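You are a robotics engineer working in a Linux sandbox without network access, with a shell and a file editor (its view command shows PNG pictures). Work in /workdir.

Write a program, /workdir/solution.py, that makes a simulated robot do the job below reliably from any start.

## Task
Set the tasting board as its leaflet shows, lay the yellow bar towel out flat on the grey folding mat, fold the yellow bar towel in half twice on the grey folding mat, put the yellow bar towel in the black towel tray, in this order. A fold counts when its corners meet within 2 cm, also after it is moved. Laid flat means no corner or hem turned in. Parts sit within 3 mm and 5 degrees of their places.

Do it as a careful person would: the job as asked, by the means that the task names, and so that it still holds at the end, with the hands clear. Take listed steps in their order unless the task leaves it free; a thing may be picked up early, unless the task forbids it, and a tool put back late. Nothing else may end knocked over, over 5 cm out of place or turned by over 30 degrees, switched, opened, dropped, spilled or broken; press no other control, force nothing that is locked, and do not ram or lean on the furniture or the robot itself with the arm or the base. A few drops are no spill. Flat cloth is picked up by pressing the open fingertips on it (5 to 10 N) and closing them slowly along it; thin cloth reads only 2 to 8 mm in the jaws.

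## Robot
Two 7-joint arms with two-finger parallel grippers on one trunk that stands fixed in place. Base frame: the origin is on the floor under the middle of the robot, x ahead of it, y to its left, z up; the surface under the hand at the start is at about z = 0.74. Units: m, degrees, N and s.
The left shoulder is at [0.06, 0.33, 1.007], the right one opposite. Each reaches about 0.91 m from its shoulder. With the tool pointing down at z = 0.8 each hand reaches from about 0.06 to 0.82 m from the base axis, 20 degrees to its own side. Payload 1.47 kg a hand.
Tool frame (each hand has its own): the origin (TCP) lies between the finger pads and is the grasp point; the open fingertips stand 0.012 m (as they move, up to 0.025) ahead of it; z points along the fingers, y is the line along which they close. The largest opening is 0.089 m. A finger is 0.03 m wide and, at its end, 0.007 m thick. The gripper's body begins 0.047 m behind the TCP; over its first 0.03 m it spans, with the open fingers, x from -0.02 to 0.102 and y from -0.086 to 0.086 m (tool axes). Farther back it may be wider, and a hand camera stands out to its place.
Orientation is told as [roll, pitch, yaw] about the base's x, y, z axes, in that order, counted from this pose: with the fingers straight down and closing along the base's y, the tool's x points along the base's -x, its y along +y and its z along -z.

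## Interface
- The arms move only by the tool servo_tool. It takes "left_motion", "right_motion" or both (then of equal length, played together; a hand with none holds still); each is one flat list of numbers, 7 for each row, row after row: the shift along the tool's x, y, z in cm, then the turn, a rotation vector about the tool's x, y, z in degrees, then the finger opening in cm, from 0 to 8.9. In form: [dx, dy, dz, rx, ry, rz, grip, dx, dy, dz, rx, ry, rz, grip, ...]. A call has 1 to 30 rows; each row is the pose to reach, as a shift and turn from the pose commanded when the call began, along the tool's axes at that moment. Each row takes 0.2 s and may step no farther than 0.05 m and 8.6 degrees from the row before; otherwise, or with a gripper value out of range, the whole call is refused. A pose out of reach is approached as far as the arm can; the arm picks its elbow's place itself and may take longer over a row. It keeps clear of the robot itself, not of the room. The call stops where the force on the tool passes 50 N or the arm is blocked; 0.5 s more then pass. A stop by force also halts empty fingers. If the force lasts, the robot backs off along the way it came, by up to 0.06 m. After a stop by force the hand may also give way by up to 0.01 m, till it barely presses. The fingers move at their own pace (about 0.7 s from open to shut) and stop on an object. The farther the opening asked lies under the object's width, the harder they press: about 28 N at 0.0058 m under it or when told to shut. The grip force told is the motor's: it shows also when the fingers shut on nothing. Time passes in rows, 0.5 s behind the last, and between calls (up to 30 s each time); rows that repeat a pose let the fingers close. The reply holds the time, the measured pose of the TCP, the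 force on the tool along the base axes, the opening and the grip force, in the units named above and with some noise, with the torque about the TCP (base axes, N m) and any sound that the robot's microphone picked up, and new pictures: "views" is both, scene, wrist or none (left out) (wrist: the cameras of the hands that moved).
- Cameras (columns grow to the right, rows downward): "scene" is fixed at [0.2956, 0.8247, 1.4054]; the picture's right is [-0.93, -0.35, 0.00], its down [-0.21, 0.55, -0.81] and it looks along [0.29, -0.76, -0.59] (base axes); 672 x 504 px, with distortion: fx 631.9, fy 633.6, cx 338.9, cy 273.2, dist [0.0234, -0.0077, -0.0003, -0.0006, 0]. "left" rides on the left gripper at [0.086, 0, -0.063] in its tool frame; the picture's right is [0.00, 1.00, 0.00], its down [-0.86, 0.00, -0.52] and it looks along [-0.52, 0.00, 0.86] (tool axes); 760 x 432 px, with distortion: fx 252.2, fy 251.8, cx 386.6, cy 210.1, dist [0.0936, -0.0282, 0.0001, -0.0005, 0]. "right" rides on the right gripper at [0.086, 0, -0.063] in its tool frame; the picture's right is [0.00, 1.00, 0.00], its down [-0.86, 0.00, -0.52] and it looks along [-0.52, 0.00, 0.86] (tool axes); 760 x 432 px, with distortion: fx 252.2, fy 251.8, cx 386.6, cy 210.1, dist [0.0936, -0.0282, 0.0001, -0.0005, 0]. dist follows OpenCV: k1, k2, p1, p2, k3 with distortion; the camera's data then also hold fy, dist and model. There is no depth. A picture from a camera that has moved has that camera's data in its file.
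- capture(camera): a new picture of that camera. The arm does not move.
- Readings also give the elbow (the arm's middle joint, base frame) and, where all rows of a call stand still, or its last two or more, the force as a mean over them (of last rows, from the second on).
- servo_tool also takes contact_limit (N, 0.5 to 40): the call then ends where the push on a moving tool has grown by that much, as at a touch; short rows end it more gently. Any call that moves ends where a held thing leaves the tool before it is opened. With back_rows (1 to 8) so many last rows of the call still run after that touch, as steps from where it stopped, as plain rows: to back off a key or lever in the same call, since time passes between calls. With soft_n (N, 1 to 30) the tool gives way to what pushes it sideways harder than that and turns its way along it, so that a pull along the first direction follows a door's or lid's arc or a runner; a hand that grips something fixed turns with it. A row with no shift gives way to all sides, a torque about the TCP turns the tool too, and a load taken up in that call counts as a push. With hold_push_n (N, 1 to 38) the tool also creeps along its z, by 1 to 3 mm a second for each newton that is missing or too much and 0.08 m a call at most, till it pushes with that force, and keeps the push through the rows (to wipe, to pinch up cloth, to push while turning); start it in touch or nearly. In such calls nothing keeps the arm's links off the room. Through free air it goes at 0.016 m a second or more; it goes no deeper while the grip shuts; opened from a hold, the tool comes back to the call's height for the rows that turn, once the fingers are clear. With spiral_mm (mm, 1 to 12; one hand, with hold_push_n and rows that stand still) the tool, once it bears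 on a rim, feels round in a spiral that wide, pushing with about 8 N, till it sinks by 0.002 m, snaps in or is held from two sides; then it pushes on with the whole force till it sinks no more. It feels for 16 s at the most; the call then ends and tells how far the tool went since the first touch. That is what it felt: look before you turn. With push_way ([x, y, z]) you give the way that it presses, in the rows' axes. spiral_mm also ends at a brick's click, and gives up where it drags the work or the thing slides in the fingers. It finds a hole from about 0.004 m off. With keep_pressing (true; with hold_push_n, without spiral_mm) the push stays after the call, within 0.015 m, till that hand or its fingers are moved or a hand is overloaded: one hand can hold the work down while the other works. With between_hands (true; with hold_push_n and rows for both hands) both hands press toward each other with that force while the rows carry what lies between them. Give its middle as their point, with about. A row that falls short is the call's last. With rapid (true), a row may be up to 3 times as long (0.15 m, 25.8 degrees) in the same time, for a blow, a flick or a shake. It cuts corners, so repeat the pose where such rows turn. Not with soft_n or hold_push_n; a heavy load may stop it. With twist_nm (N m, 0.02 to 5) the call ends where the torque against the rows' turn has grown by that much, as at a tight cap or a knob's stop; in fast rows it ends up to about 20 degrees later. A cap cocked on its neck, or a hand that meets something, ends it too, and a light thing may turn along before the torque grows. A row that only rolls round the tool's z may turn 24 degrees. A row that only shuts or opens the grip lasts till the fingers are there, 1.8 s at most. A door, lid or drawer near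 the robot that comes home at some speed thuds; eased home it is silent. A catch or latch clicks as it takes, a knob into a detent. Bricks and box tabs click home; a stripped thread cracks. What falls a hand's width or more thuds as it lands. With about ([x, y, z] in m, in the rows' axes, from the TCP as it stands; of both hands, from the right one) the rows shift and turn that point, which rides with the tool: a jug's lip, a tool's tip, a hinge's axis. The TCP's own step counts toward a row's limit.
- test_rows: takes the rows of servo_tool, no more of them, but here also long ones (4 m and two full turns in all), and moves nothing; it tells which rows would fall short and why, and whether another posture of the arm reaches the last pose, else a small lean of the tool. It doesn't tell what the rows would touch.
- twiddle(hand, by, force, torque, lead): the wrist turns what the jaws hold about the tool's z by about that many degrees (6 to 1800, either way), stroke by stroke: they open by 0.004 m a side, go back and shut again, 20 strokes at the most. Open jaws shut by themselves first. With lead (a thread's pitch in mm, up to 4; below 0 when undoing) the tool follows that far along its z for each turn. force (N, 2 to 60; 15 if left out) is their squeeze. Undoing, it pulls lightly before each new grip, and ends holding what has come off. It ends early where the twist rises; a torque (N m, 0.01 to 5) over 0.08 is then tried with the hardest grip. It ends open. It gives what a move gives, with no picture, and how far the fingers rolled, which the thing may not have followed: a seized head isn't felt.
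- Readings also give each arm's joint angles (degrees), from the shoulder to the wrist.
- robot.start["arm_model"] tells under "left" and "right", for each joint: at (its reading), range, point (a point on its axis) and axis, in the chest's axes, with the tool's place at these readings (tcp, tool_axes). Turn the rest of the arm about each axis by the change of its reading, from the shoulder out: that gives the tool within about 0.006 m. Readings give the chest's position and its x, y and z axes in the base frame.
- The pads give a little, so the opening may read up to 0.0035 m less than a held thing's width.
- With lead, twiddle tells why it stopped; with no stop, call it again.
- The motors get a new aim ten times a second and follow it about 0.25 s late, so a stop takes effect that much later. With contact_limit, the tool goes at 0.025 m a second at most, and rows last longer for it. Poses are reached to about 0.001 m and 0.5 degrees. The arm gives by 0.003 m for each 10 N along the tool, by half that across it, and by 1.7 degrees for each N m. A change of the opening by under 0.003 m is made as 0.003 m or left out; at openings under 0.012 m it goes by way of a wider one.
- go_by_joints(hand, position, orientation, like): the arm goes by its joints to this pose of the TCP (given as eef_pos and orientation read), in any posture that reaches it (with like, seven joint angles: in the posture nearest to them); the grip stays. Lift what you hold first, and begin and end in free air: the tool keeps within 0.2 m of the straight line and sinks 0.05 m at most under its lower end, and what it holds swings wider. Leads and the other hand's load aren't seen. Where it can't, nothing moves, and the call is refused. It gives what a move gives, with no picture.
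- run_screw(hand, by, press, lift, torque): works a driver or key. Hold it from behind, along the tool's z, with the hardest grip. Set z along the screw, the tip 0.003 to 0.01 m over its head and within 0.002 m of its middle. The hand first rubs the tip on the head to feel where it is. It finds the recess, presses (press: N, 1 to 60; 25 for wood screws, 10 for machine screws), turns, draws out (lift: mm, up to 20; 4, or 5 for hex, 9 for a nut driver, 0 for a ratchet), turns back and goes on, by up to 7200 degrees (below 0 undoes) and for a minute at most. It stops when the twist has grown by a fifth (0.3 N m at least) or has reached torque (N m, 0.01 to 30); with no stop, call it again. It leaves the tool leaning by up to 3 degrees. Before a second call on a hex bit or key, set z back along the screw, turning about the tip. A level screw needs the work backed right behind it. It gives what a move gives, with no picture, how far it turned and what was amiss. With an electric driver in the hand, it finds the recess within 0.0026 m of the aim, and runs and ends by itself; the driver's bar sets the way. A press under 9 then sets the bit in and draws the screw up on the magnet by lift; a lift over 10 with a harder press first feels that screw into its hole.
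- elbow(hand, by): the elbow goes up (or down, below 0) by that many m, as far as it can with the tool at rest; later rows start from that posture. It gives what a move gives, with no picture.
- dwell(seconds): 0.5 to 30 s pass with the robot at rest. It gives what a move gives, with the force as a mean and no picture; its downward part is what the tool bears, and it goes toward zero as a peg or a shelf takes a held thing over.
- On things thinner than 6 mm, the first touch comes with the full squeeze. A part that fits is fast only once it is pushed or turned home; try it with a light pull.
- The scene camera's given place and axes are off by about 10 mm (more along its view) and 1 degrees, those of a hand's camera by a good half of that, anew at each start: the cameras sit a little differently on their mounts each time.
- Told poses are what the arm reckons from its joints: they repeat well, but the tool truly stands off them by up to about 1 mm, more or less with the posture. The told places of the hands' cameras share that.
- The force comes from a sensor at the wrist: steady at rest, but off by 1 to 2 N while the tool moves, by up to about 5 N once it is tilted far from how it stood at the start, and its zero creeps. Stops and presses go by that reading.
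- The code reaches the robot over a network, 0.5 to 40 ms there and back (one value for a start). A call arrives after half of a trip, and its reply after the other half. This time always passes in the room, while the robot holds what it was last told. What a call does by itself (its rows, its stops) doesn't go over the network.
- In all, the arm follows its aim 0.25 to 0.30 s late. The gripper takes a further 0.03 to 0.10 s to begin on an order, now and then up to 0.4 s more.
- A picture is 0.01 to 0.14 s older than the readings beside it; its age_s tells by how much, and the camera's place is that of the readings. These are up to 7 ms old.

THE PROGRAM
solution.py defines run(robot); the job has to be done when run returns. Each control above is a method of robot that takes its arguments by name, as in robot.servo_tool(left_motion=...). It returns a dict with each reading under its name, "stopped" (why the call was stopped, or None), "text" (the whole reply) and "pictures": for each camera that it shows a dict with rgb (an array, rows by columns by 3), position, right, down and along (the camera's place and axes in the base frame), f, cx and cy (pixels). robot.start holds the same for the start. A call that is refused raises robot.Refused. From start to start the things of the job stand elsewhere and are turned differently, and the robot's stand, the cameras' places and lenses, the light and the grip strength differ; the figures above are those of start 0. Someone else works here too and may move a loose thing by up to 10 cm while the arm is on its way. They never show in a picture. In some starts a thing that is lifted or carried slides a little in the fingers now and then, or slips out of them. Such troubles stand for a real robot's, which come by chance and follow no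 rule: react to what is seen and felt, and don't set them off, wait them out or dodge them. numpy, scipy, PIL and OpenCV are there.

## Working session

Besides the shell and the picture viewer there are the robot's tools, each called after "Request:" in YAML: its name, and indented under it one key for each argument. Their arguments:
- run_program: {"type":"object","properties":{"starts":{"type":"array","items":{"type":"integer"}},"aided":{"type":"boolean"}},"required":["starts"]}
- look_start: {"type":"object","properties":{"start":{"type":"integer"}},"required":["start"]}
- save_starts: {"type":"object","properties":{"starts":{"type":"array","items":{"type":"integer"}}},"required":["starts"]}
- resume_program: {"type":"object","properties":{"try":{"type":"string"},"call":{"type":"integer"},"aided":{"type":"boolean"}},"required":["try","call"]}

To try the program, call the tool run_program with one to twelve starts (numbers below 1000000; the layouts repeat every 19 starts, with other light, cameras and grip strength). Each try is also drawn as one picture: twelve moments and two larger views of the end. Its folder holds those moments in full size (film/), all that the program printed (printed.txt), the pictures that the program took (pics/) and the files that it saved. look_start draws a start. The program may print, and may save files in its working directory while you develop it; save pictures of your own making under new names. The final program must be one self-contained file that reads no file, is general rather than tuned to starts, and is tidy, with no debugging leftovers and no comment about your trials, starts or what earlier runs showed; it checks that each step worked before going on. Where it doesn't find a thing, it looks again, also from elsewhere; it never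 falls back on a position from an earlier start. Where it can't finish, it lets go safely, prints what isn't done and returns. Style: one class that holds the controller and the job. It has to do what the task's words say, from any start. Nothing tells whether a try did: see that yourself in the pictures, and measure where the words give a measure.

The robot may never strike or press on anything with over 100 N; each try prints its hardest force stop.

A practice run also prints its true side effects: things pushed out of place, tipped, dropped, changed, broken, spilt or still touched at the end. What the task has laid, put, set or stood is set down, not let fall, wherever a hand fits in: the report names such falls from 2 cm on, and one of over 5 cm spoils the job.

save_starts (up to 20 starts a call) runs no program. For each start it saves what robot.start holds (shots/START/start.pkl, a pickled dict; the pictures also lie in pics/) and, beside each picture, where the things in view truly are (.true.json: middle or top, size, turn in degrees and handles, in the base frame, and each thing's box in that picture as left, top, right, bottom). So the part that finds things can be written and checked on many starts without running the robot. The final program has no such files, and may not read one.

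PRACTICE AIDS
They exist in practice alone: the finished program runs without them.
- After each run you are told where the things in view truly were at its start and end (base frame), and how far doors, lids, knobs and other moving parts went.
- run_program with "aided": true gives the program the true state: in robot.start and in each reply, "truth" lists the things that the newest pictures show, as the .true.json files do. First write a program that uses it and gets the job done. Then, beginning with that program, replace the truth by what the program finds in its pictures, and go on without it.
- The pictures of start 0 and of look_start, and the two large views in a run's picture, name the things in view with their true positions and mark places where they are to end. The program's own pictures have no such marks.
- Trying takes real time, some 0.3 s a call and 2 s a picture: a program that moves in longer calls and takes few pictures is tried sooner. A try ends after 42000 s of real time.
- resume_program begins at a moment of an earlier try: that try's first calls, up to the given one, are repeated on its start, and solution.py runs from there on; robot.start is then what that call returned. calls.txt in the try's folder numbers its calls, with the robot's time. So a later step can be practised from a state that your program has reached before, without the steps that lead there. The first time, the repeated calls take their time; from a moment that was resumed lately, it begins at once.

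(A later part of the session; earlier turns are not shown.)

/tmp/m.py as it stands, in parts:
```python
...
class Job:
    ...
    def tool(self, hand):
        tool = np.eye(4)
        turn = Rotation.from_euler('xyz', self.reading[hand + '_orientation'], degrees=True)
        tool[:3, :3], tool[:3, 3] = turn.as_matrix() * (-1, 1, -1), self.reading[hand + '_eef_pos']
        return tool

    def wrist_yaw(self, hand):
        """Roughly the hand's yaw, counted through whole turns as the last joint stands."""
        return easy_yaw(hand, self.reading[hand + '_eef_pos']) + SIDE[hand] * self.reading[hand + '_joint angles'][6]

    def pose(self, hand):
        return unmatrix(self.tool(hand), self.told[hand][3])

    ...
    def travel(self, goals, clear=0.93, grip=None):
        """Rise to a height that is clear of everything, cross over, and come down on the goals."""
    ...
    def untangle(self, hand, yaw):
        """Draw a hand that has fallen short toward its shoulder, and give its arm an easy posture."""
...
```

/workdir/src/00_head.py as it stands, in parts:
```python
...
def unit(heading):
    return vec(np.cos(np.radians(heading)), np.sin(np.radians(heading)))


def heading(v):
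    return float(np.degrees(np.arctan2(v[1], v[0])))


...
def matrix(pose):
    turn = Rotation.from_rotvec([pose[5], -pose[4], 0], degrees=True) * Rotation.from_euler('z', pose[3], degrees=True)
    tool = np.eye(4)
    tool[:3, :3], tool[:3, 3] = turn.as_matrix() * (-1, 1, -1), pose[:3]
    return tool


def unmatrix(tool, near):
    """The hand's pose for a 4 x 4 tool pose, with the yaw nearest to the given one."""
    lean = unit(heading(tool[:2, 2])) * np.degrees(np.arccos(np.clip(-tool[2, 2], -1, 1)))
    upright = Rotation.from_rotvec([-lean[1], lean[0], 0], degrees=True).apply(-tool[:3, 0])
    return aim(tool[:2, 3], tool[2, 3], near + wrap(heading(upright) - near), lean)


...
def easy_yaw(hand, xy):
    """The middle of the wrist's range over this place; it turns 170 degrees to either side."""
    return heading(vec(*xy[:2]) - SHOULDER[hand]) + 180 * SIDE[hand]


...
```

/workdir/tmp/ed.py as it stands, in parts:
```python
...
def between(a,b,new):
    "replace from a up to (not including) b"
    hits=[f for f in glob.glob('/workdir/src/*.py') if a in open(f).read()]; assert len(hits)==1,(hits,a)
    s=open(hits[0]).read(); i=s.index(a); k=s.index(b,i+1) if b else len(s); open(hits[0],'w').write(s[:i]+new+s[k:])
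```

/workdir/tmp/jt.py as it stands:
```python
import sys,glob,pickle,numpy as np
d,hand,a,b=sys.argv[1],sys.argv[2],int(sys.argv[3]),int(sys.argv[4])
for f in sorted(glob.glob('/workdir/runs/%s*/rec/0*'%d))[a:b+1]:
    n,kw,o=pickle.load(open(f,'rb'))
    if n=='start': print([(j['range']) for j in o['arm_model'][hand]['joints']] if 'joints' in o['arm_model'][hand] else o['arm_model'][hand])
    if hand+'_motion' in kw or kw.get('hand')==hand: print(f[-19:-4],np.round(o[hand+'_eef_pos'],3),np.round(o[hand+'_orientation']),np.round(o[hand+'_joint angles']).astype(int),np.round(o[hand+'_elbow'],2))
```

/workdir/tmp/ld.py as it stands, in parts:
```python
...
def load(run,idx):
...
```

```bash
cd /workdir && cat src/40_board.py; cat tmp/j1.py tmp/ss.py tmp/ed.py
```

```text
    # ------------------------------------------------------------------ the tasting board

    def seat(self, name):
        return self.board @ frame(PARTS[name][2], z=PARTS[name][0]['floor'])

    def seated(self, name):
        """Whether the part was last seen standing in its place."""
        if not self.stands(name):
            return False
        offset = np.linalg.inv(self.seat(name)) @ self.parts[name]
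        square = PARTS[name][0] is not SIGN or abs(wrap(heading(offset[:2, 0]), 180)) < 4
        return square and norm(offset[:3, 3]) < 0.0028

    def stands(self, name):
        """Whether the part was last seen standing on the table or on the floor of its seat."""
        return name in self.parts and self.parts[name][2, 2] > 1 - 1e-9

    def others(self, name=None):
        """Shapes and poses of all parts but the named one."""
        things = [(PARTS[other][0], pose) for other, pose in self.parts.items() if other != name]
        if self.held and self.held[0] != name:
            things.append((PARTS[self.held[0]][0], self.tool(LEFT) @ self.held[1]))
        return things

    def fit_part(self, views, name, pose, slide=0, hiders=()):
        """Fit an upright part near a pose. A sign is tried at several places along its plate, and turns."""
        shape = PARTS[name][0]
        slack = 0.005, 0.005, 0, 0, 0, 8 * (shape is SIGN)
        best = self.fit(views, shape, pose, slack, slide=slide, hiders=hiders)
        for along, turn in ((0.004, 0), (-0.004, 0), (0, 9), (0, -9), (0.008, 0), (-0.008, 0)):
            if shape is SIGN and best[1] < 0.8:
                other = self.fit(views, shape, pose @ frame((along, 0), turn, 0), slack, slide=slide, hiders=hiders)
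                best = max(best, other, key=lambda fit: fit[1])
        return best

    def fit_board(self, views, slide=0):
        """Bring the board's pose up to date; False if it isn't where it was."""
        pose, share = self.fit(views, BOARD, self.board, (0.01, 0.01, 0, 0, 0, 3), slide=slide, hiders=self.others())
        if share > 0.6:
            self.board = pose
        return share > 0.6

    def look_around(self, xy, yaws):
        """Close views of a place from several sides."""
        views = []
        for yaw in yaws:
            self.travel({LEFT: aim(xy + 0.03 * unit(yaw), 0.92, yaw, -8 * unit(yaw))}, grip=OPEN)
            views.append(self.look(LEFT))
        return views

    def find_board(self, views):
        """Find the board. The first time, it also serves to calibrate the left hand's camera."""
        slack, fits, mount = (0.02, 0.02, 0, 0, 0, 5), [], self.mount[LEFT]
        for (pose, _), flip in itertools.product(self.candidates(views, BOARD, None, 2), (0, 180)):
            fits.append(self.fit(views, BOARD, pose @ frame((0, 0), flip, 0), slack, slide=10, calibrate=self.board is None))
            self.mount[LEFT] = mount
        pose, share = max(fits, key=lambda fit: fit[1], default=(None, 0))
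        if share > 0.3 and self.board is None:
            pose, share = self.calibrate(views + self.look_around(pose[:2, 3], (270, 180, 90)), BOARD, pose, slack)
        if share < (0.65 if self.board is None else 0.42):
            return False
        self.board = pose
        return True

    def find_part(self, views, name):
        shape, colour, _ = PARTS[name]
        if self.coloured(views, name, self.seat(name)):
            pose, share = self.fit_part(views, name, self.seat(name))
            if share > 0.48:
                return pose
        for pose, score in self.candidates(views, shape, colour, 4):
            pose, share = self.fit_part(views, name, pose)
            if share > 0.42 and share * score > 0.22 and self.coloured(views, name, pose):
                return pose
        return None

    def coloured(self, views, name, pose):
        """Whether what stands at a pose has the part's colour."""
        shape, colour, _ = PARTS[name]
        points = carry(pose, np.vstack([clue[2] for clue in shape['clues'][:2]]))

        def amount(kind):
            return sum(self.sample(view[kind] * view['free'], self.project(view, points)).sum() for view in views)
        rivals = max(amount(other) for other in COLUMNS if other != colour)
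        return amount(colour) > max(rivals, 0.07 * amount('free'))

    def survey(self, wanted):
        """Find the board and the parts from above; look from other places too while a wanted one is missing."""
        views = []
        for shift, height in (((0, 0), 1.06), ((0.08, -0.1), 1.04), ((-0.04, 0.05), 1.02), ((0.15, 0), 1.08)):
            views = views[-2:]
            for *xy, yaw in ((0.38, 0.19, 90), (0.45, 0.12, 180), (0.45, 0.38, 180), (0.38, 0.40, 270)):
                self.travel({LEFT: aim(vec(*xy) + shift, height, yaw)}, grip=None if self.held else OPEN)
                views.append(self.look(LEFT))
            if not self.find_board(views):
                continue
            found = {name: self.find_part(views, name) for name in PARTS if not (self.held and self.held[0] == name)}
            self.parts = {name: pose for name, pose in found.items() if pose is not None}
            for name in [name for name in found if name not in self.parts]:
                pose, share = self.search(views, name, PARTS_AREA)
                self.note('search', name, share, pose[:3, 3], pose[:3, 2])
                if share > 0.42:
                    self.parts[name] = pose
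            if self.mat is None:
                self.mat = self.find_flat(views, MAT, 0.55)
            if self.mat is not None and all(name in self.parts for name in wanted):
                return views
        missing = [name for name in wanted if name not in self.parts] + ['board or the mat']
        raise RuntimeError(f'cannot find the {missing[0]}')

    def grips(self, name):
        """The ways to take a part as it stands or lies: tool pose in the part's frame, width, and a bonus."""
        shape, down = PARTS[name][0], -self.parts[name][2, :3]
        if down[2] < -0.8:
            height = shape['hold'] + tip_length(shape['width'])
            return [(matrix(aim((0, 0), height, turn)), shape['width'], 0)
                    for turn in range(0, 360, 180 if shape is SIGN else 10)]
        grips = []
        for (height, width), side, lean in itertools.product(shape['waists'], (1, -1), (0, -25)):
            y = side * np.cross(down, (0, 0, 1))
            if shape is SIGN:
                y, width = (vec(side, 0, 0), width) if abs(down[0]) < 0.7 else (vec(0, side, 0), shape['width'])
            y /= norm(y)
            z = np.cross(np.cross(y, down), y)
            z /= norm(z)
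            grip = np.eye(4)
            grip[:3, :3] = np.c_[np.cross(y, z), y, z] @ Rotation.from_euler('y', lean, degrees=True).as_matrix()
            depth = shape['depth'] + 0.015 * np.sin(np.radians(lean))
            grip[:3, 3] = (0, 0, height) + depth * z - tip_length(width) * grip[:3, 2]
            best = height == shape['waists'][0][0] and grip[2, 0] > 0
            if best or not lean:
                grips.append((grip, width, 0.002 * best - lean * 2e-4))
        return grips

    def room(self, name, tool, opening):
        """The least gap between the open hand and the things around a part, and which thing that is."""
        things = {'board': carry(self.board, BOARD['clues'][0][2])}
        for other in self.parts.keys() - {name}:
            solids = [solid[::1 + len(solid) // 32] for solid in PARTS[other][0]['solids']]
            things[other] = carry(self.parts[other], np.vstack([np.vstack(s + s[:, None]) / 2 for s in solids]))
        tip = tip_length(opening)
        boxes = (-0.015, 0.015, opening / 2 + 0.012, tip), (-0.02, 0.02, opening / 2 + 0.035, tip - 0.05), (0, 0.102, 0.04, -0.047)
        gaps = []
        for other, points in things.items():
            x, y, z = carry(np.linalg.inv(tool), points).T
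            gaps += [(np.max([low - x, x - high, abs(y) - half, z - end], 0).min(), other) for low, high, half, end in boxes]
        return min(gaps)

    def choose_grip(self, name, skip=0):
        """The roomiest grip within reach (or a later one): pose in the part's frame, width, gap and nearest thing."""
        ranked = []
        for grip, width, bonus in self.grips(name):
            middle = easy_yaw(LEFT, self.parts[name][:2, 3])
            pose = unmatrix(self.parts[name] @ grip, middle)
            gap, nearest = self.room(name, matrix(pose), width + PLAY)
            ranked.append((min(gap, 0.015) + bonus * (gap > 0.003) - abs(pose[3] - middle) * 2e-5, pose, grip, width, gap, nearest))
        ranked.sort(key=lambda entry: -entry[0])
        ranked = (ranked * 3)[skip % 3:][:len(ranked)]
        for last in (False, True):
            for _, pose, *choice in ranked:
                if self.reaches(LEFT, aim(pose, 0.93, pose[3]), pose):
                    return choice
            if not last:
                self.untangle(LEFT, ranked[0][1][3])
        return ranked[0][2:]

    def close_on(self, name, grip, width, short=0.004):
        """From just behind a grip, feel down to it and shut. It may end that much short. Returns whether the part is held."""
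        goal = unmatrix(self.parts[name] @ grip, self.told[LEFT][3])
        if self.feel(LEFT, goal, 3, pace=0.005):
            self.go(LEFT, self.shifted(LEFT, up=0.0007 + tip_length(width) - tip_length(width + PLAY)))
        if norm(self.pose(LEFT)[:3] - goal[:3]) < short:
            self.play({LEFT: [(self.told[LEFT], w) for w in (max(width + 0.004, 0.013), *[max(width - 0.008, 0)] * 3)]})
            if -0.0045 < self.width(LEFT) - width < 0.004:
                in_hand = np.linalg.inv(self.tool(LEFT)) @ self.parts.pop(name)
                in_hand[1, 3] = 0
                self.held = name, in_hand
                return True
        self.go(LEFT, grip=width + PLAY, rest=3)
        return False

    def take_part(self, name):
        """Take a standing part by its top; False if it was gone or the fingers missed it."""
        def above(z, turn=0):
            pose = unmatrix(self.parts[name] @ grip, yaw)
            return aim(pose, z, pose[3] + turn)

        shape = PARTS[name][0]
        grip, width, _, _ = self.choose_grip(name)
        middle = easy_yaw(LEFT, self.parts[name][:2, 3])
        yaw = unmatrix(self.parts[name] @ grip, middle)[3]
        self.travel({LEFT: above(0.88, 50 * np.sign(middle - yaw) * (shape is SIGN))}, clear=0.9, grip=OPEN)
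        views = []
        for last in (False, True):
            views.append(self.look(LEFT))
            pose, share = self.fit_part(views, name, self.parts[name], slide=0 if last else 5)
            self.note('take', name, share, (pose - self.parts[name])[:2, 3] * 1000)
            if share < 0.45 or not self.coloured(views[-1:], name, pose):
                return False
            self.parts[name] = pose
            if not last:
                self.go(LEFT, above(0.875), grip=width + PLAY, rest=2)
                self.go(LEFT, above(pose[2, 3] + shape['height'] + 0.036), rest=1)
        self.go(LEFT, above(self.pose(LEFT)[2]))
        return self.close_on(name, grip, width)

    def take_fallen(self, name, attempt):
        """Take a part that lies or leans, after clearing away a part that is in the way."""
        shape = PARTS[name][0]
        xy = carry(self.parts[name], (0, 0, shape['height'] / 2))[:2]
        views = self.look_around(xy, easy_yaw(LEFT, xy) + vec(110, 0, -110) + 25 * (attempt % 3 - 1))
        pose, share = self.search(views, name, np.c_[xy - 0.07, xy + 0.07])
        self.note('fallen', name, share, pose[:3, 3], pose[:3, 2])
        if share < 0.4:
            return False
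        self.parts[name] = pose
        grip, width, gap, nearest = self.choose_grip(name, attempt)
        self.note('grip', width, gap, nearest, unmatrix(pose @ grip, 180))
        if gap < 0.001 and self.stands(nearest):
            if self.take_part(nearest):
                self.put_aside()
            return False
        behind = unmatrix(pose @ grip @ frame((0, 0), z=-0.05), easy_yaw(LEFT, xy))
        self.travel({LEFT: behind}, grip=width + PLAY)
        return self.close_on(name, grip, width, short=shape['depth'] + 0.002)

    def put_aside(self):
        """Put the held part on a free spot of the mat: standing if the grip allows it, else lying ready for that."""
        name, in_hand = self.held
        shape = PARTS[name][0]
        tilt = np.degrees(np.arctan2(in_hand[0, 2], -in_hand[2, 2]))
        stand = -30 < tilt < 74
        lean = tilt if stand else np.clip(tilt - 90 * np.sign(tilt), -25, 65)
        yaw = 150 if tilt > -30 else -30
        around = np.vstack([carry(self.board, BOARD['clues'][0][2])] + [pose[:3, 3] for pose in self.parts.values()])
        spots = sorted((vec(x, y) for x in (0.36, 0.42, 0.48) for y in np.arange(-0.06, -0.25, -0.02)),
                       key=lambda spot: norm(spot - SHOULDER[LEFT]))
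        spot = max(spots, key=lambda spot: min(norm(around[:, :2] - spot, axis=1).min(), 0.14,
                                               norm(around[:, :2] - spot - 0.15 * unit(150), axis=1).min() + 0.04))
        down = aim(spot, 0, yaw, -lean * unit(yaw))
        down[:2] += spot - carry(matrix(down) @ in_hand, (0, 0, shape['height']))[:2]
        down[2] = TABLE - carry(matrix(down) @ in_hand, np.vstack(shape['solids']))[:, 2].min()
        self.note('aside', name, tilt, down)
        if self.travel({LEFT: down + (0, 0, 0.025, 0, 0, 0)}) or self.width(LEFT) > self.grip[LEFT] + 0.003:
            self.feel(LEFT, aim(self.told[LEFT], down[2] - 0.01, yaw, self.told[LEFT][4:]), 2.5, pace=0.003)
            pose = self.tool(LEFT) @ in_hand
            self.parts[name] = frame(pose[:2, 3], heading(pose[:2, 0])) if stand else pose
            self.go(LEFT, grip=max(self.width(LEFT) + PLAY, 0.07), rest=4)
            self.go(LEFT, unmatrix(self.tool(LEFT) @ frame((0, 0), z=-0.06), yaw), pace=0.02)
        self.held = None

    def check_held(self, view):
        """See how the part sits in the fingers now, as it may have slid down; False if it is no longer there."""
        name, in_hand = self.held
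        shape = PARTS[name][0]
        if self.width(LEFT) < shape['width'] - 0.005:
            return False
        slack = 0.001, 0.001, 0.001, 0.5, 0.5, 0.5 * (shape is SIGN)
        fits = [self.fit([view], shape, frame((0, 0), z=-drop) @ view['tool'] @ in_hand, slack)
                for drop in np.arange(0, 0.02, 0.002)]
        pose, share = max([(fits[0][0], fits[0][1] + 0.1)] + fits, key=lambda fit: fit[1])
        self.note('held', name, share, (np.linalg.inv(view['tool']) @ pose - in_hand)[:3, 3] * 1000)
        self.held = name, np.linalg.inv(view['tool']) @ pose
        return True

    def seat_yaw(self, name):
        """The hand's yaw at a part's place: its fingers close across the board."""
        middle = easy_yaw(LEFT, self.seat(name)[:2, 3])
        return middle + wrap(heading(self.board[:2, 0]) - middle, 180)

    def over_seat(self, name, yaw, gap):
        """The hand's pose that holds the part upright with its foot that far over its seat."""
        in_hand = self.held[1]
        part = matrix(aim((0, 0), 0, yaw)) @ in_hand
        turn = heading(part[:2, 0]) - heading(self.board[:2, 0])
        if PARTS[name][0] is SIGN:
            turn -= wrap(turn, 180)
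        return unmatrix(self.seat(name) @ frame((0, 0), turn, gap) @ np.linalg.inv(in_hand), yaw)

    def seat_part(self, name):
        """Carry the held part to its place and set it down there; False if it was lost or doesn't go in."""
        shape = PARTS[name][0]
        for attempt in range(5):
            yaw = self.seat_yaw(name)
            over = self.over_seat(name, yaw, shape['rim'] + 0.012)
            far = norm(self.pose(LEFT)[:2] - over[:2]) > 0.006 or abs(self.pose(LEFT)[3] - over[3]) > 5
            self.travel({LEFT: over}, clear=self.over_seat(name, yaw, 0.092)[2] if far else 0)
            view = self.look(LEFT)
            if not self.check_held(view):
                return False
            if not self.fit_board([view], slide=4):
                self.survey([])
                continue
            self.go(LEFT, self.over_seat(name, yaw, shape['rim'] + 0.004), pace=0.01, rest=1)
            self.go(LEFT, self.over_seat(name, yaw, shape['rim'] + 0.002))
            self.feel(LEFT, self.over_seat(name, yaw, -0.004), 2.5, pace=0.002)
            gap = self.pose(LEFT)[2] - self.over_seat(name, yaw, 0)[2]
            self.note('gap', name, gap * 1000, self.reading['left_force'])
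            if gap < 0.45 * shape['rim']:
                self.go(LEFT, grip=shape['width'] + PLAY - 0.002, rest=3)
                self.held, self.parts[name] = None, self.seat(name)
                self.go(LEFT, self.shifted(LEFT, up=0.03), aim(self.told[LEFT], 0.885, self.told[LEFT][3]), pace=0.02)
                return True
        self.put_aside()
        return False

    def confirm(self, name):
        """Whether a close look shows the part standing in its place."""
        self.travel({LEFT: aim(self.seat(name)[:2, 3], 0.885, self.seat_yaw(name))}, clear=0.885, grip=OPEN)
        self.go(LEFT, rest=2)
        view = self.look(LEFT)
        pose, share = self.fit_part([view], name, self.seat(name))
        self.note('set', name, share, (pose - self.seat(name))[:2, 3] * 1000)
        if share > 0.5 and self.fit_board([view]) and self.coloured([view], name, pose):
            self.parts[name] = pose
            return self.seated(name)
        return False

    def set_part(self, name):
        """Bring a part to its place. Returns whether it was not there yet."""
        misses = 0
        for turn in range(10):
            if name not in self.parts:
                self.survey([name])
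            if self.seated(name) or norm((self.parts[name] - self.seat(name))[:3, 3]) < 0.015 and self.confirm(name):
                return turn > 0
            if not self.stands(name) or misses % 3 == 2:
                if self.take_fallen(name, misses):
                    self.put_aside()
                    misses = 0
                    continue
            elif self.take_part(name) and self.seat_part(name) and self.confirm(name):
                return True
            misses += 1
            self.held = None
            self.parts.pop(name, None)
        raise RuntimeError(f'the {name} is not in its place')

    def set_board(self):
        """Put every part in its place, and look the board over till that needs no more handling."""
        for _ in range(4):
            self.survey(PARTS)
            if not any([self.set_part(name) for name in PARTS]):
                return
        raise RuntimeError('not every part stays in its place')
import sys,glob,pickle,numpy as np
for d in sorted(glob.glob('/workdir/runs/'+sys.argv[1]+'*')):
    rows=[]
    for f in sorted(glob.glob(d+'/rec/0*servo*')+glob.glob(d+'/rec/0*elbow*')):
        n,kw,o=pickle.load(open(f,'rb'))
        rows.append((int(f.split('/')[-1][:4]),o['left_joint angles'][0],o['left_elbow'][2],o['right_joint angles'][0],o['right_elbow'][2]))
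    r=np.array(rows); print(d[-3:],'L',' '.join('%4d'%max(c[:,1],key=abs) for c in np.array_split(r,12)),'minz %.2f'%r[:,2].min(),' R',' '.join('%4d'%max(c[:,3],key=abs) for c in np.array_split(r,12)),'minz %.2f'%r[:,4].min())
import sys,re,glob
for d in sorted(glob.glob('/workdir/runs/'+sys.argv[1]+'*')):
    L=open(d+'/log.txt').read().split('\n'); print('==',d[-3:]); last=None
    for i,l in enumerate(L):
        if l.startswith('V'): print(l)
        elif ' S ' in l:
            tag=l.split()[2]
            if tag=='scooped' or (tag=='tow' and 'towed' not in L[i+1] ): continue
            print('   ',re.sub(r'\s+',' ',l.split(' w ')[0]))
        elif re.search(r't\d+ (scoop|mishap)',l): print('   ',re.sub(r'(\.\d)\d+',r'\1',re.sub(r'\s+',' ',l)))
        elif '!!' in l or 'Error' in l: print('   ',l[:150])
import glob
def rep(a,b):
    hits=[f for f in glob.glob('/workdir/src/*.py') if a in open(f).read()]
    assert len(hits)==1 and open(hits[0]).read().count(a)==1,(hits,a)
    s=open(hits[0]).read(); open(hits[0],'w').write(s.replace(a,b))
def between(a,b,new):
    "replace from a up to (not including) b"
    hits=[f for f in glob.glob('/workdir/src/*.py') if a in open(f).read()]; assert len(hits)==1,(hits,a)
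    s=open(hits[0]).read(); i=s.index(a); k=s.index(b,i+1) if b else len(s); open(hits[0],'w').write(s[:i]+new+s[k:])
```

```bash
cd /workdir && ls runs | tail -30 | tr '\n' ' '; python tmp/j1.py 111; python - <<'E'
import glob,pickle,numpy as np
for d in sorted(glob.glob('/workdir/runs/111*'))[:12]:
    fs=sorted(glob.glob(d+'/rec/0*'))
    prev=None
    for f in fs:
        if 'test' in f or 'capture' in f: continue
        n,kw,o=pickle.load(open(f,'rb'))
        if n=='elbow' and prev:
            h=kw['hand']; print(d[-3:],f[-14:-10],h,prev[h+'_joint angles'],prev[h+'_elbow'][2],'->',o[h+'_joint angles'],o[h+'_elbow'][2],round(o['time_s']-prev['time_s'],1))
        prev=o
E
```

```text
096_start386 097_start386 098_start386 099_start386 100_start386 101_start386 102_start386 103_start386 104_start386 105_start386 106_start386 107_start386 108_start386 109_start386 110_start386 111_start400 111_start401 111_start402 111_start403 111_start404 111_start405 111_start406 111_start407 111_start408 111_start409 111_start410 111_start411 112_start386 113_start386 114_start386 400 L   82   12   46   61  153  160  173   75  -25  -25  -25  -16 minz 1.07  R  -17  -17   14   69   89   92  114   65   31   93  165  121 minz 1.09
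401 L   71   49   65  157  161  175 -118 -118 -118 -118 -118 -118 minz 1.05  R   43   41   74   90   85  112   51   30   32  127  100   41 minz 1.11
402 L   37   39   53  150  136  120  132  123  122  122  152  162 minz 1.00  R  -26  -15   19   31  -22   25  -28   55   33   97  166  123 minz 1.07
403 L  112   30   82  149  159  171 -116 -116 -116 -116 -118  -71 minz 0.95  R  -20   16  -15  -22  -22  -33   36   31   98  173  122  123 minz 1.06
404 L  -57  -40  -26   57  162  173   68  -10  -10  -10  -10  -10 minz 1.10  R  -22  -22   19   35   24  135  133  140   34  104  105   47 minz 1.07
405 L   40  -27   35   81  175  160   59   -6   -6    8  -39 -148 minz 1.03  R   26   21   20   20   14  -41  -36   89  127  167  124  123 minz 1.06
406 L  -81 -110 -110 -107 -107 -106 -107 -172 -128 -128 -128 -109 minz 0.97  R  -26  -18   21   21   31   56   56   68   42  103  169  121 minz 1.10
407 L   73   18   44   87  145  119  132  122  122  121  121  121 minz 1.00  R  -13   19   16   34   33   27   49   55   36   97  102   41 minz 1.13
408 L   74   34   46  153  133  164   47  -16  -16  -16  -24  -19 minz 1.09  R  -23   21   16   17   19   36  -58  -55  137  175  175    2 minz 1.01
409 L   30  -26 -116 -112 -110 -111 -110 -174 -135 -135 -135 -106 minz 0.97  R  -27  -21   15   26   24   48   46  -59   54  112  175    9 minz 1.01
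410 L   76   27   70  150  154  171 -118 -118 -118 -118 -123 -126 minz 0.94  R   23   17   21   35   25   28   59   32   35  122  122  123 minz 1.13
411 L  -58  -29   25  149  167   68 -123 -123 -123 -123 -125 -125 minz 0.96  R  -25  -17   22   43  118   40  -55   46  146  171  123  127 minz 1.10
400 0144 right [8.3, -13.0, -56.6, 144.7, 45.3, 68.7, 47.5] 1.2989 -> [-20.4, -7.8, -29.1, 143.9, 50.2, 73.6, 43.5] 1.3041 1.4
400 0153 left [48.3, -67.3, -39.9, 134.5, -37.3, 103.8, 40.3] 1.157 -> [-1.7, -44.0, -16.7, 138.0, -11.6, 85.1, 7.2] 1.253 1.6
401 0121 right [13.7, -13.9, -62.6, 143.9, 43.9, 67.7, 48.1] 1.297 -> [-7.9, -8.2, -42.1, 143.1, 48.9, 72.5, 44.1] 1.3029 1.1
401 0130 left [52.6, -71.6, -40.1, 134.6, -39.7, 107.0, 44.1] 1.1369 -> [-6.7, -43.8, -13.8, 138.8, -9.3, 84.2, 4.5] 1.2539 1.7
402 0121 right [-28.9, -9.2, -19.3, 145.9, 51.8, 73.2, 43.5] 1.3042 -> [-28.9, -9.2, -19.3, 145.9, 51.7, 73.1, 43.5] 1.3038 0.9
402 0130 left [114.8, 47.8, -154.3, 137.4, 18.4, 87.7, -28.2] 1.2388 -> [132.9, 43.3, -165.7, 138.0, 9.5, 84.5, -17.6] 1.2551 1.1
403 0127 right [-33.1, -8.8, -14.3, 145.7, 52.7, 73.4, 43.2] 1.304 -> [-33.1, -8.8, -14.3, 145.7, 52.6, 73.4, 43.2] 1.304 0.9
403 0136 left [45.7, -65.9, -39.6, 135.1, -36.2, 101.8, 38.4] 1.164 -> [-11.7, -42.5, -10.1, 138.5, -6.9, 83.6, 1.4] 1.2581 1.7
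404 0136 right [73.4, 17.4, -124.2, 145.5, 62.0, 86.8, 36.1] 1.2949 -> [88.6, 13.0, -138.2, 146.0, 59.0, 82.0, 38.4] 1.301 1.1
404 0145 left [32.1, -57.2, -35.0, 136.3, -29.1, 94.9, 28.7] 1.202 -> [-9.1, -43.4, -11.8, 138.5, -8.3, 84.4, 3.2] 1.2551 1.4
405 0125 right [-41.8, -3.8, -10.0, 140.2, 50.6, 77.5, 41.3] 1.303 -> [-41.8, -3.9, -9.9, 140.2, 50.6, 77.5, 41.3] 1.303 0.8
405 0134 left [34.4, -58.5, -36.0, 136.2, -30.3, 96.0, 30.4] 1.196 -> [-2.8, -44.1, -16.0, 138.3, -11.3, 85.0, 6.7] 1.2521 1.3
406 0141 right [9.5, -25.2, -49.8, 154.8, 43.7, 58.0, 55.0] 1.287 -> [-16.7, -17.4, -24.7, 153.6, 52.9, 66.5, 47.7] 1.301 1.2
406 0150 left [-115.1, 80.0, 140.1, 132.3, -44.9, 116.3, 52.8] 1.0981 -> [-172.4, 46.2, 157.5, 137.7, -16.3, 86.4, 12.5] 1.245 1.7
407 0141 right [-30.0, -7.3, -19.7, 143.9, 51.3, 74.6, 42.8] 1.3041 -> [-30.0, -7.3, -19.6, 143.9, 51.2, 74.6, 42.9] 1.3041 0.9
407 0150 left [112.8, 48.8, -153.5, 137.7, 19.6, 88.2, -29.5] 1.2351 -> [130.9, 44.0, -164.7, 138.4, 10.7, 84.8, -18.7] 1.253 1.1
408 0140 right [-4.3, -23.4, -30.6, 157.8, 52.7, 59.4, 52.6] 1.2939 -> [-20.2, -20.7, -15.4, 157.1, 57.2, 64.4, 49.2] 1.2989 1.1
408 0149 left [19.9, -51.1, -30.0, 137.6, -22.6, 89.6, 20.1] 1.226 -> [-0.8, -44.5, -17.7, 138.5, -12.2, 84.9, 7.5] 1.2511 1.1
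409 0142 right [10.0, -30.4, -41.5, 160.9, 48.1, 51.3, 58.9] 1.28 -> [-12.8, -23.7, -19.5, 159.5, 57.6, 60.6, 51.9] 1.295 1.2
409 0151 left [-113.9, 81.5, 140.1, 132.4, -45.5, 117.4, 54.0] 1.09 -> [-174.8, 45.7, 158.6, 138.1, -15.1, 85.9, 11.3] 1.2471 1.7
410 0137 right [-27.6, -9.2, -21.0, 145.7, 51.1, 73.3, 43.8] 1.304 -> [-27.6, -9.2, -21.0, 145.7, 51.0, 73.3, 43.8] 1.304 0.9
410 0146 left [49.5, -69.2, -40.1, 135.0, -38.3, 104.6, 41.6] 1.1478 -> [-6.9, -43.5, -13.6, 138.8, -9.2, 84.1, 4.2] 1.2549 1.6
411 0121 right [27.3, -41.3, -67.6, 156.4, 24.1, 47.7, 70.3] 1.2398 -> [1.5, -21.1, -42.0, 153.7, 47.9, 61.5, 51.7] 1.2939 1.4
411 0130 left [27.0, -54.9, -33.5, 137.3, -26.5, 92.1, 25.1] 1.2111 -> [-11.2, -43.0, -10.9, 139.0, -7.1, 83.6, 1.7] 1.2569 1.4
```

```bash
cd /workdir && python - <<'E'
import glob,pickle,numpy as np
for d in sorted(glob.glob('/workdir/runs/111*'))[:12]:
    fs=sorted(glob.glob(d+'/rec/0*'))
    prev=None
    for f in fs:
        if 'test' in f or 'capture' in f: continue
        n,kw,o=pickle.load(open(f,'rb'))
        if n=='go_by_joints' and prev:
            h=kw['hand']; print(d[-3:],f[-21:-17],h,prev[h+'_joint angles'],'like',np.round(kw['like']).astype(int),'->',o[h+'_joint angles'],o[h+'_elbow'][2],round(o['time_s']-prev['time_s'],1))
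        prev=o
o=pickle.load(open(sorted(glob.glob('/workdir/runs/111_start400/rec/0000*'))[0],'rb'))[2]
for h in ('left','right'):
    m=o['arm_model'][h]
    print(h,m if not isinstance(m,dict) else {k:(v if k!='joints' else [(j['range']) for j in v]) for k,v in m.items()})
E
python tmp/jt.py 111_start405 left 0 125 | awk 'NR%2==0' | cut -c1-170 | head -60
```

```text
400 0164 right [61.5, -12.0, -22.2, 119.9, -4.8, 71.3, 36.8] like [ 37 -17   0 120   0  75  37] -> [32.5, -11.3, 4.3, 120.2, 0.8, 70.9, 36.2] 1.3051 1.3
401 0141 right [42.5, -11.1, -5.5, 120.0, -1.2, 71.1, 34.2] like [ 37 -17   0 120   0  75  37] -> [32.4, -11.1, 3.8, 120.0, 0.8, 71.1, 35.7] 1.305 1.0
402 0141 right [47.4, -11.2, -9.3, 120.0, -2.1, 71.1, 33.2] like [ 37 -17   0 120   0  75  37] -> [32.3, -11.1, 4.7, 120.1, 0.8, 71.0, 36.4] 1.305 1.2
403 0147 right [27.7, -11.4, 8.8, 120.2, 1.8, 70.9, 30.0] like [ 37 -17   0 120   0  75  37] -> [31.9, -11.3, 4.9, 120.2, 1.0, 71.0, 36.3] 1.305 0.8
404 0156 right [140.0, 34.5, -115.4, 118.2, 31.2, 79.9, 9.7] like [ 40 -17   0 120   0  75  40] -> [34.9, -11.2, 5.0, 120.0, 1.0, 71.2, 39.6] 1.305 3.1
405 0145 right [0.8, -13.4, 31.5, 120.0, 7.4, 71.6, 26.0] like [ 36 -17   0 120   0  75  36] -> [31.6, -11.3, 3.7, 120.3, 0.5, 70.9, 35.1] 1.305 1.4
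406 0161 right [60.8, -11.8, -16.6, 120.2, -3.6, 71.1, 38.5] like [ 43 -17   0 120   0  75  43] -> [40.8, -11.1, 1.6, 120.0, 0.4, 71.0, 42.2] 1.3049 1.2
407 0161 right [45.9, -11.1, -7.4, 120.0, -1.6, 71.1, 34.5] like [ 38 -17   0 120   0  75  38] -> [32.8, -11.1, 4.6, 120.0, 0.9, 71.1, 36.8] 1.305 1.1
408 0160 right [-29.5, -29.4, 62.6, 118.6, 26.4, 77.4, 17.7] like [ 46 -17   0 120   0  75  46] -> [43.8, -11.3, 2.0, 120.2, 0.3, 70.9, 45.7] 1.305 2.2
408 0239 right [128.3, -64.1, -62.5, 115.1, -54.5, 101.0, -96.7] like [ 28 -17   0 120   0  75  28] -> [22.9, -11.3, 5.1, 120.3, 1.2, 70.8, 27.6] 1.305 3.2
409 0162 right [-28.2, -30.1, 62.3, 119.2, 26.9, 77.0, 19.4] like [ 47 -17   0 120   0  75  47] -> [45.1, -11.2, 1.7, 120.2, 0.1, 71.1, 46.6] 1.305 2.2
409 0237 right [132.2, -65.5, -62.0, 115.4, -55.4, 101.7, -94.5] like [ 32 -17   0 120   0  75  32] -> [29.1, -10.9, 2.7, 119.9, 0.6, 71.2, 31.6] 1.305 3.2
410 0157 right [49.8, -11.3, -10.6, 119.9, -2.3, 71.3, 35.7] like [ 38 -17   0 120   0  75  38] -> [33.4, -11.2, 4.5, 120.0, 0.8, 71.1, 37.6] 1.3048 1.2
411 0141 right [-34.9, -31.6, 63.4, 118.5, 28.5, 78.4, 12.6] like [ 43 -17   0 120   0  75  43] -> [41.2, -11.2, 1.2, 120.2, 0.4, 71.0, 42.3] 1.305 2.3
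left {'at': [82.65, -44.58, -45.15, 121.66, -29.99, 92.72, -134.53], 'range': [[-175.0, 175.0], [-116.0, 118.0], [-175.0, 175.0], [-3.0, 181.0], [-175.0, 175.0], [-95.0, 178.0], [-175.0, 175.0]], 'point': [[0.06, 0.33, 0.0], [0.06, 0.33, 0.0], [0.0337, 0.534, 0.2087], [0.074, 0.5126, 0.2347], [0.3391, 0.298, 0.3181], [0.3391, 0.298, 0.3181], [0.3925, 0.2439, 0.2211]], 'axis': [[0.0, 0.0, -1.0], [0.9918, 0.128, 0.0], [0.0898, -0.6962, -0.7122], [0.6349, 0.591, -0.4976], [-0.7003, 0.7122, -0.0476], [0.713, 0.7012, 0.0019], [-0.0014, -0.0013, 1.0]], 'slides': [False, False, False, False, False, False, False], 'tcp': [0.3928, 0.2441, 0.0713], 'tool_axes': [[-1.0, 0.0001, -0.0014], [0.0001, 1.0, 0.0013], [0.0014, 0.0013, -1.0]]}
right {'at': [45.24, -15.53, -7.36, 116.65, -2.05, 78.73, -141.51], 'range': [[-175.0, 175.0], [-116.0, 118.0], [-175.0, 175.0], [-3.0, 181.0], [-175.0, 175.0], [-95.0, 178.0], [-175.0, 175.0]], 'point': [[0.06, -0.33, 0.0], [0.06, -0.33, 0.0], [0.0048, -0.3857, 0.2823], [0.0448, -0.3548, 0.2962], [0.3211, -0.1382, 0.3055], [0.3211, -0.1382, 0.3055], [0.3806, -0.0909, 0.2085]], 'axis': [[0.0, 0.0, 1.0], [-0.7101, 0.7041, 0.0], [-0.1886, -0.1902, 0.9635], [-0.6174, 0.7859, 0.0343], [0.7672, 0.6111, -0.1948], [-0.6232, 0.7821, -0.0008], [0.001, -0.0002, -1.0]], 'slides': [False, False, False, False, False, False, False], 'tcp': [0.3808, -0.0909, 0.0588], 'tool_axes': [[-1.0, -0.0011, -0.001], [-0.0011, 1.0, -0.0002], [0.001, -0.0002, -1.0]]}
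0003_servo_tool [0.38 0.19 1.06] [-0.  0. 90.] [ 26 -26  -2 126  -1  79 -65] [-0.01  0.37  1.29]
0007_servo_tool [0.45 0.38 1.06] [  -0.   -0. -180.] [  3 -17  -9 119  -3  78  -5] [0.03 0.34 1.3 ]
0011_servo_tool [0.516 0.108 0.921] [  0.   8. -90.] [  6  14  25 108 -14  64 127] [0.17 0.3  1.28]
0015_servo_tool [0.515 0.168 0.92 ] [ 0.  8. 90.] [-10   4  27 121   7  53 -77] [0.13 0.32 1.3 ]
0019_servo_tool [0.3  0.45 1.05] [  -0.    0. -160.] [-27 -42   0 139   0  83  -7] [-0.08  0.26  1.26]
0023_servo_tool [0.3  0.45 1.05] [  -0.    0. -160.] [-27 -42   0 139   0  83  -7] [-0.08  0.26  1.26]
0027_servo_tool [0.3  0.45 1.05] [  -0.    0. -160.] [-27 -42   1 139   0  83  -7] [-0.08  0.26  1.26]
0031_servo_tool [0.3  0.45 1.05] [  -0.    0. -160.] [-27 -42   0 139   0  83  -7] [-0.08  0.26  1.26]
0040_servo_tool [0.634 0.064 0.86 ] [   0.    0. -168.] [  3  41  30  81 -22  63  50] [0.29 0.29 1.2 ]
0043_servo_tool [0.636 0.064 0.765] [   0.    0. -168.] [  5  49  26  84 -25  52  51] [0.31 0.28 1.16]
0045_servo_tool [0.64  0.042 0.77 ] [   0.    0. -168.] [  8  51  26  79 -24  55  52] [0.31 0.27 1.15]
0053_servo_tool [ 0.761 -0.08   1.175] [  56.   30. -119.] [ 29  37   6  59 -45  32 104] [0.25 0.22 1.21]
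0055_servo_tool [ 0.761 -0.072  1.176] [  56.   29. -119.] [ 29  36   6  61 -45  31 105] [0.24 0.22 1.22]
0057_servo_tool [ 0.76  -0.066  1.176] [  56.   29. -119.] [ 28  35   6  63 -45  30 105] [0.24 0.23 1.22]
0059_servo_tool [ 0.76  -0.06   1.176] [  56.   29. -119.] [ 28  34   6  64 -45  30 105] [0.24 0.23 1.22]
0061_servo_tool [ 0.76  -0.055  1.176] [  56.   29. -119.] [ 27  33   6  66 -45  29 105] [0.24 0.23 1.23]
0063_servo_tool [ 0.301 -0.039  0.776] [   0.   -1. -135.] [ 35  15  21 135 -10  30 109] [0.15 0.24 1.28]
0065_servo_tool [0.3   0.45  1.051] [  -0.    0. -160.] [ 16 -49 -27 138 -20  89  18] [-0.12  0.4   1.23]
0075_servo_tool [ 0.642 -0.049  0.859] [ -0.  -0. 135.] [ 37  55  -8  53   7  73 -14] [0.28 0.17 1.13]
0078_servo_tool [ 0.64  -0.019  0.765] [ -0.  -0. 135.] [ 37  56 -10  67  10  58 -18] [0.28 0.17 1.13]
0080_servo_tool [ 0.622 -0.035  0.77 ] [ -0.   0. 135.] [ 39  54 -10  70   9  57 -16] [0.27 0.17 1.14]
0082_servo_tool [ 0.676 -0.051  1.051] [  21.   19. -131.] [ 58  38 -36  65   8  58  76] [0.2  0.16 1.21]
0084_servo_tool [ 0.675 -0.044  1.052] [  21.   19. -131.] [ 58  37 -36  67   7  57  75] [0.2  0.17 1.22]
0086_servo_tool [ 0.342 -0.027  0.775] [   0.   -0. -135.] [ 79  19 -26 132  15  32  85] [0.11 0.2  1.27]
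0088_servo_tool [0.3   0.45  1.052] [  -0.    0. -160.] [ 54 -71 -40 134 -40 108  45] [-0.07  0.56  1.14]
0092_servo_tool [0.3   0.45  1.051] [  -0.    0. -160.] [ 54 -72 -40 134 -40 108  45] [-0.07  0.56  1.14]
0099_servo_tool [0.3  0.45 1.05] [  -0.    0. -160.] [ 54 -72 -40 134 -40 108  44] [-0.07  0.56  1.14]
0104_servo_tool [ 0.476 -0.04   0.788] [ 0. -0. 89.] [ 167  -60 -110  102  -62   67  -13] [0.33 0.34 1.14]
0107_servo_tool [ 0.477 -0.042  0.767] [-0. -0. 89.] [ 168  -62 -112  102  -65   65  -12] [0.33 0.34 1.13]
0109_servo_tool [ 0.584 -0.044  0.911] [ 0.  0. 90.] [175 -71 -91  69 -72  96 -25] [0.34 0.3  1.1 ]
0111_servo_tool [ 0.584 -0.044  0.911] [ 0.  0. 90.] [175 -71 -91  69 -72  96 -25] [0.34 0.3  1.1 ]
0113_servo_tool [ 0.37  -0.045  0.77 ] [-0.  0. 90.] [160 -77 -95 118 -81  79   8] [0.35 0.38 1.07]
0115_servo_tool [0.3   0.45  1.051] [   0.    0. -160.] [ 71 -85 -39 132 -47 121  58] [-0.01  0.61  1.07]
0119_servo_tool [ 0.363 -0.409  0.793] [  0. -30. -90.] [ 71  65 -10  56  35  36 134] [0.16 0.06 1.09]
0121_servo_tool [ 0.38  -0.414  0.77 ] [  0. -31. -90.] [ 69  71  -9  48  34  37 134] [0.18 0.06 1.05]
0123_servo_tool [ 0.419 -0.368  0.914] [  0. -40. -91.] [ 62  47  -4  71  42  33 120] [0.18 0.11 1.17]
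```

```bash
cd /workdir && cat tmp/mv.py; python tmp/mv.py 111 | grep -v shirt | cut -c1-200; python tmp/mv.py 044 | grep -v shirt | cut -c1-200; python - <<'E'
import json,glob
f=sorted(glob.glob('/workdir/shots/*/pics/*scene*.true.json'))[0]
t=json.load(open(f))
t=t if isinstance(t,list) else t.get('things',t)
for x in t: print({k:v for k,v in x.items() if k in('name','centre','top_z','size','top')})
E
```

```text
import sys,glob,pickle,numpy as np
# mv.py prefix : jumps of the things' true places
for d in sorted(glob.glob('/workdir/runs/%s*'%sys.argv[1])):
    last={}; out=[]
    for f in sorted(glob.glob(d+'/rec/0*')):
        if not(f.endswith('capture.pkl') or f.endswith('start.pkl')): continue
        n,kw,o=pickle.load(open(f,'rb'))
        for t in o.get('truth') or []:
            k=[k for k in ('middle','top','centre') if k in t]
            if not k or 'bar towel' in t['name']: continue
            p=np.array(t[k[0]])
            if t['name'] in last and np.linalg.norm(p-last[t['name']])>.008: out.append('#%s %s %s'%(f.split('/')[-1][:4],t['name'][-14:],np.round((p-last[t['name']])*1000).astype(int)))
            last[t['name']]=p
    print(d[-12:],'; '.join(out))
111_start402 #0224 el tray inside [0 9 0]; #0224 ack towel tray [0 9 0]
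111_start407 #0023 tasting board [ 5 43  0]
044_start304 #0027 ange name sign [227 118  32]; #0035 ange name sign [  0   0 -23]; #0046 reen name sign [ 261 -160   30]; #0054 reen name sign [  0  -1 -21]; #0065 rple name sign [  12 -224   27]; #
044_start314 #0028 ange name sign [ 233 -116   32]; #0036 ange name sign [  1   0 -23]; #0047 reen name sign [243 -24  29]; #0055 reen name sign [  0  -1 -20]; #0067 rple name sign [ 212 -154   22]; #
{'name': 'tasting board', 'centre': [0.52, 0.165, 0.752], 'size': [0.255, 0.105, 0.024]}
{'name': 'orange tasting cup', 'centre': [0.397, 0.114, 0.766], 'size': [0.052, 0.051, 0.052]}
{'name': 'orange name sign', 'centre': [0.336, 0.132, 0.78], 'size': [0.05, 0.016, 0.08]}
{'name': 'green tasting cup', 'centre': [0.402, 0.278, 0.766], 'size': [0.052, 0.051, 0.052]}
{'name': 'green name sign', 'centre': [0.297, 0.345, 0.78], 'size': [0.05, 0.016, 0.08]}
{'name': 'purple tasting cup', 'centre': [0.405, 0.195, 0.766], 'size': [0.052, 0.051, 0.052]}
{'name': 'purple name sign', 'centre': [0.54, 0.342, 0.78], 'size': [0.05, 0.016, 0.08]}
{'name': 'cocoa shaker', 'centre': [0.329, 0.018, 0.769], 'size': [0.026, 0.026, 0.058]}
{'name': 'yellow bar towel', 'centre': [0.714, -0.174, 0.745], 'top_z': 0.765}
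{'name': 'grey folding mat', 'top': [0.47, -0.25, 0.74], 'size': [0.49, 0.34]}
{'name': 'black towel tray inside', 'top': [0.72, 0.205, 0.744], 'size': [0.26, 0.19]}
{'name': 'black towel tray', 'centre': [0.72, 0.205, 0.752], 'size': [0.27, 0.2, 0.025]}
```

```bash
cd /workdir && cp -r src src_bak_114 && cd tmp && python - <<'E'
from ed import *
between("    def untangle(self, hand, yaw):",None,'''    def untangle(self, hand, yaw):
        """Draw a hand toward its shoulder, and give its arm an easy posture there."""
        xy = SHOULDER[hand] + 0.42 * unit(heading(self.told[hand][:2] - SHOULDER[hand]))
        near = 0.8 * self.told[hand][:2] + 0.2 * xy
        self.go(hand, aim(near, max(self.told[hand][2], 0.9), self.told[hand][3]), aim(xy, 1.02, self.told[hand][3]))
        if self.pose(hand)[2] > 0.95:
            self.unwind(hand, aim(xy, 1.02, easy_yaw(hand, xy) + np.clip(yaw - easy_yaw(hand, xy), -150, 150)))

    def unwind(self, hand, pose):
        """Go by the joints to a pose in free air, in the posture that has the elbow on top."""
        way = heading(pose[:2] - SHOULDER[hand])
        like = vec(-way * SIDE[hand], -17, 0, 120, 0, 75, (pose[3] - easy_yaw(hand, pose)) * SIDE[hand])
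        turn = Rotation.from_matrix(matrix(pose)[:3, :3] * (-1, 1, -1)).as_euler('xyz', degrees=True)
        try:
            self.reading = self.robot.go_by_joints(hand=hand, position=pose[:3].tolist(), orientation=turn.tolist(),
                                                   like=like.tolist())
        except self.robot.Refused:
            return
        self.told[hand] = unmatrix(self.tool(hand), self.wrist_yaw(hand))

    def withdraw(self, goals=REST):
        """Bring empty hands to poses high over the table, and straighten the arms that have become twisted."""
        self.travel(goals, grip=OPEN)
        for hand, goal in goals.items():
            if abs(self.reading[hand + '_joint angles'][2]) > 20 and self.pose(hand)[2] > 1:
                self.unwind(hand, goal)

''')
E
cd ..; grep -n "REST" src/*.py | cut -c1-190; ls shots | tr '\n' ' '
```

```text
src/00_head.py:97:REST = {hand: aim((0.3, 0.45 * SIDE[hand]), 1.05, 200 * SIDE[hand]) for hand in HANDS}
src/20_arms.py:134:    def withdraw(self, goals=REST):
src/50_cloth.py:140:        self.travel({**REST, hand: over}, grip=OPEN)
src/50_cloth.py:164:            self.travel({**REST, RIGHT: aim(self.mat[:2, 3] + shift, 1.07, yaw, (lean, 0))}, grip=OPEN)
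src/60_towel.py:8:        self.travel({other: REST[other] for other in HANDS if other != hand})
src/60_towel.py:67:        self.travel(REST)
src/60_towel.py:91:        self.travel({**REST, LEFT: fingers(-0.03, 0.88)}, grip=0.06)
src/60_towel.py:172:            self.travel({second: REST[second]})
src/60_towel.py:266:        self.travel({**REST, hand: fingers(0.004 if under else 0.045, 0.06)}, grip=0)
src/70_fold.py:53:            if not self.travel({**REST, LEFT: fingers(span, 0.08)}, grip=span):
src/70_fold.py:93:        self.travel({LEFT: REST[LEFT]})
src/70_fold.py:129:        self.travel({LEFT: REST[LEFT]})
src/70_fold.py:144:        if not self.travel({**REST, LEFT: fingers(span, 0.08)}, grip=span):
src/70_fold.py:228:        self.travel(REST)
src/90_run.py:3:            self.travel({RIGHT: REST[RIGHT]})
0 1 10 11 12 13 14 15 16 17 18 2 3 4 5 6 7 8 9 
```

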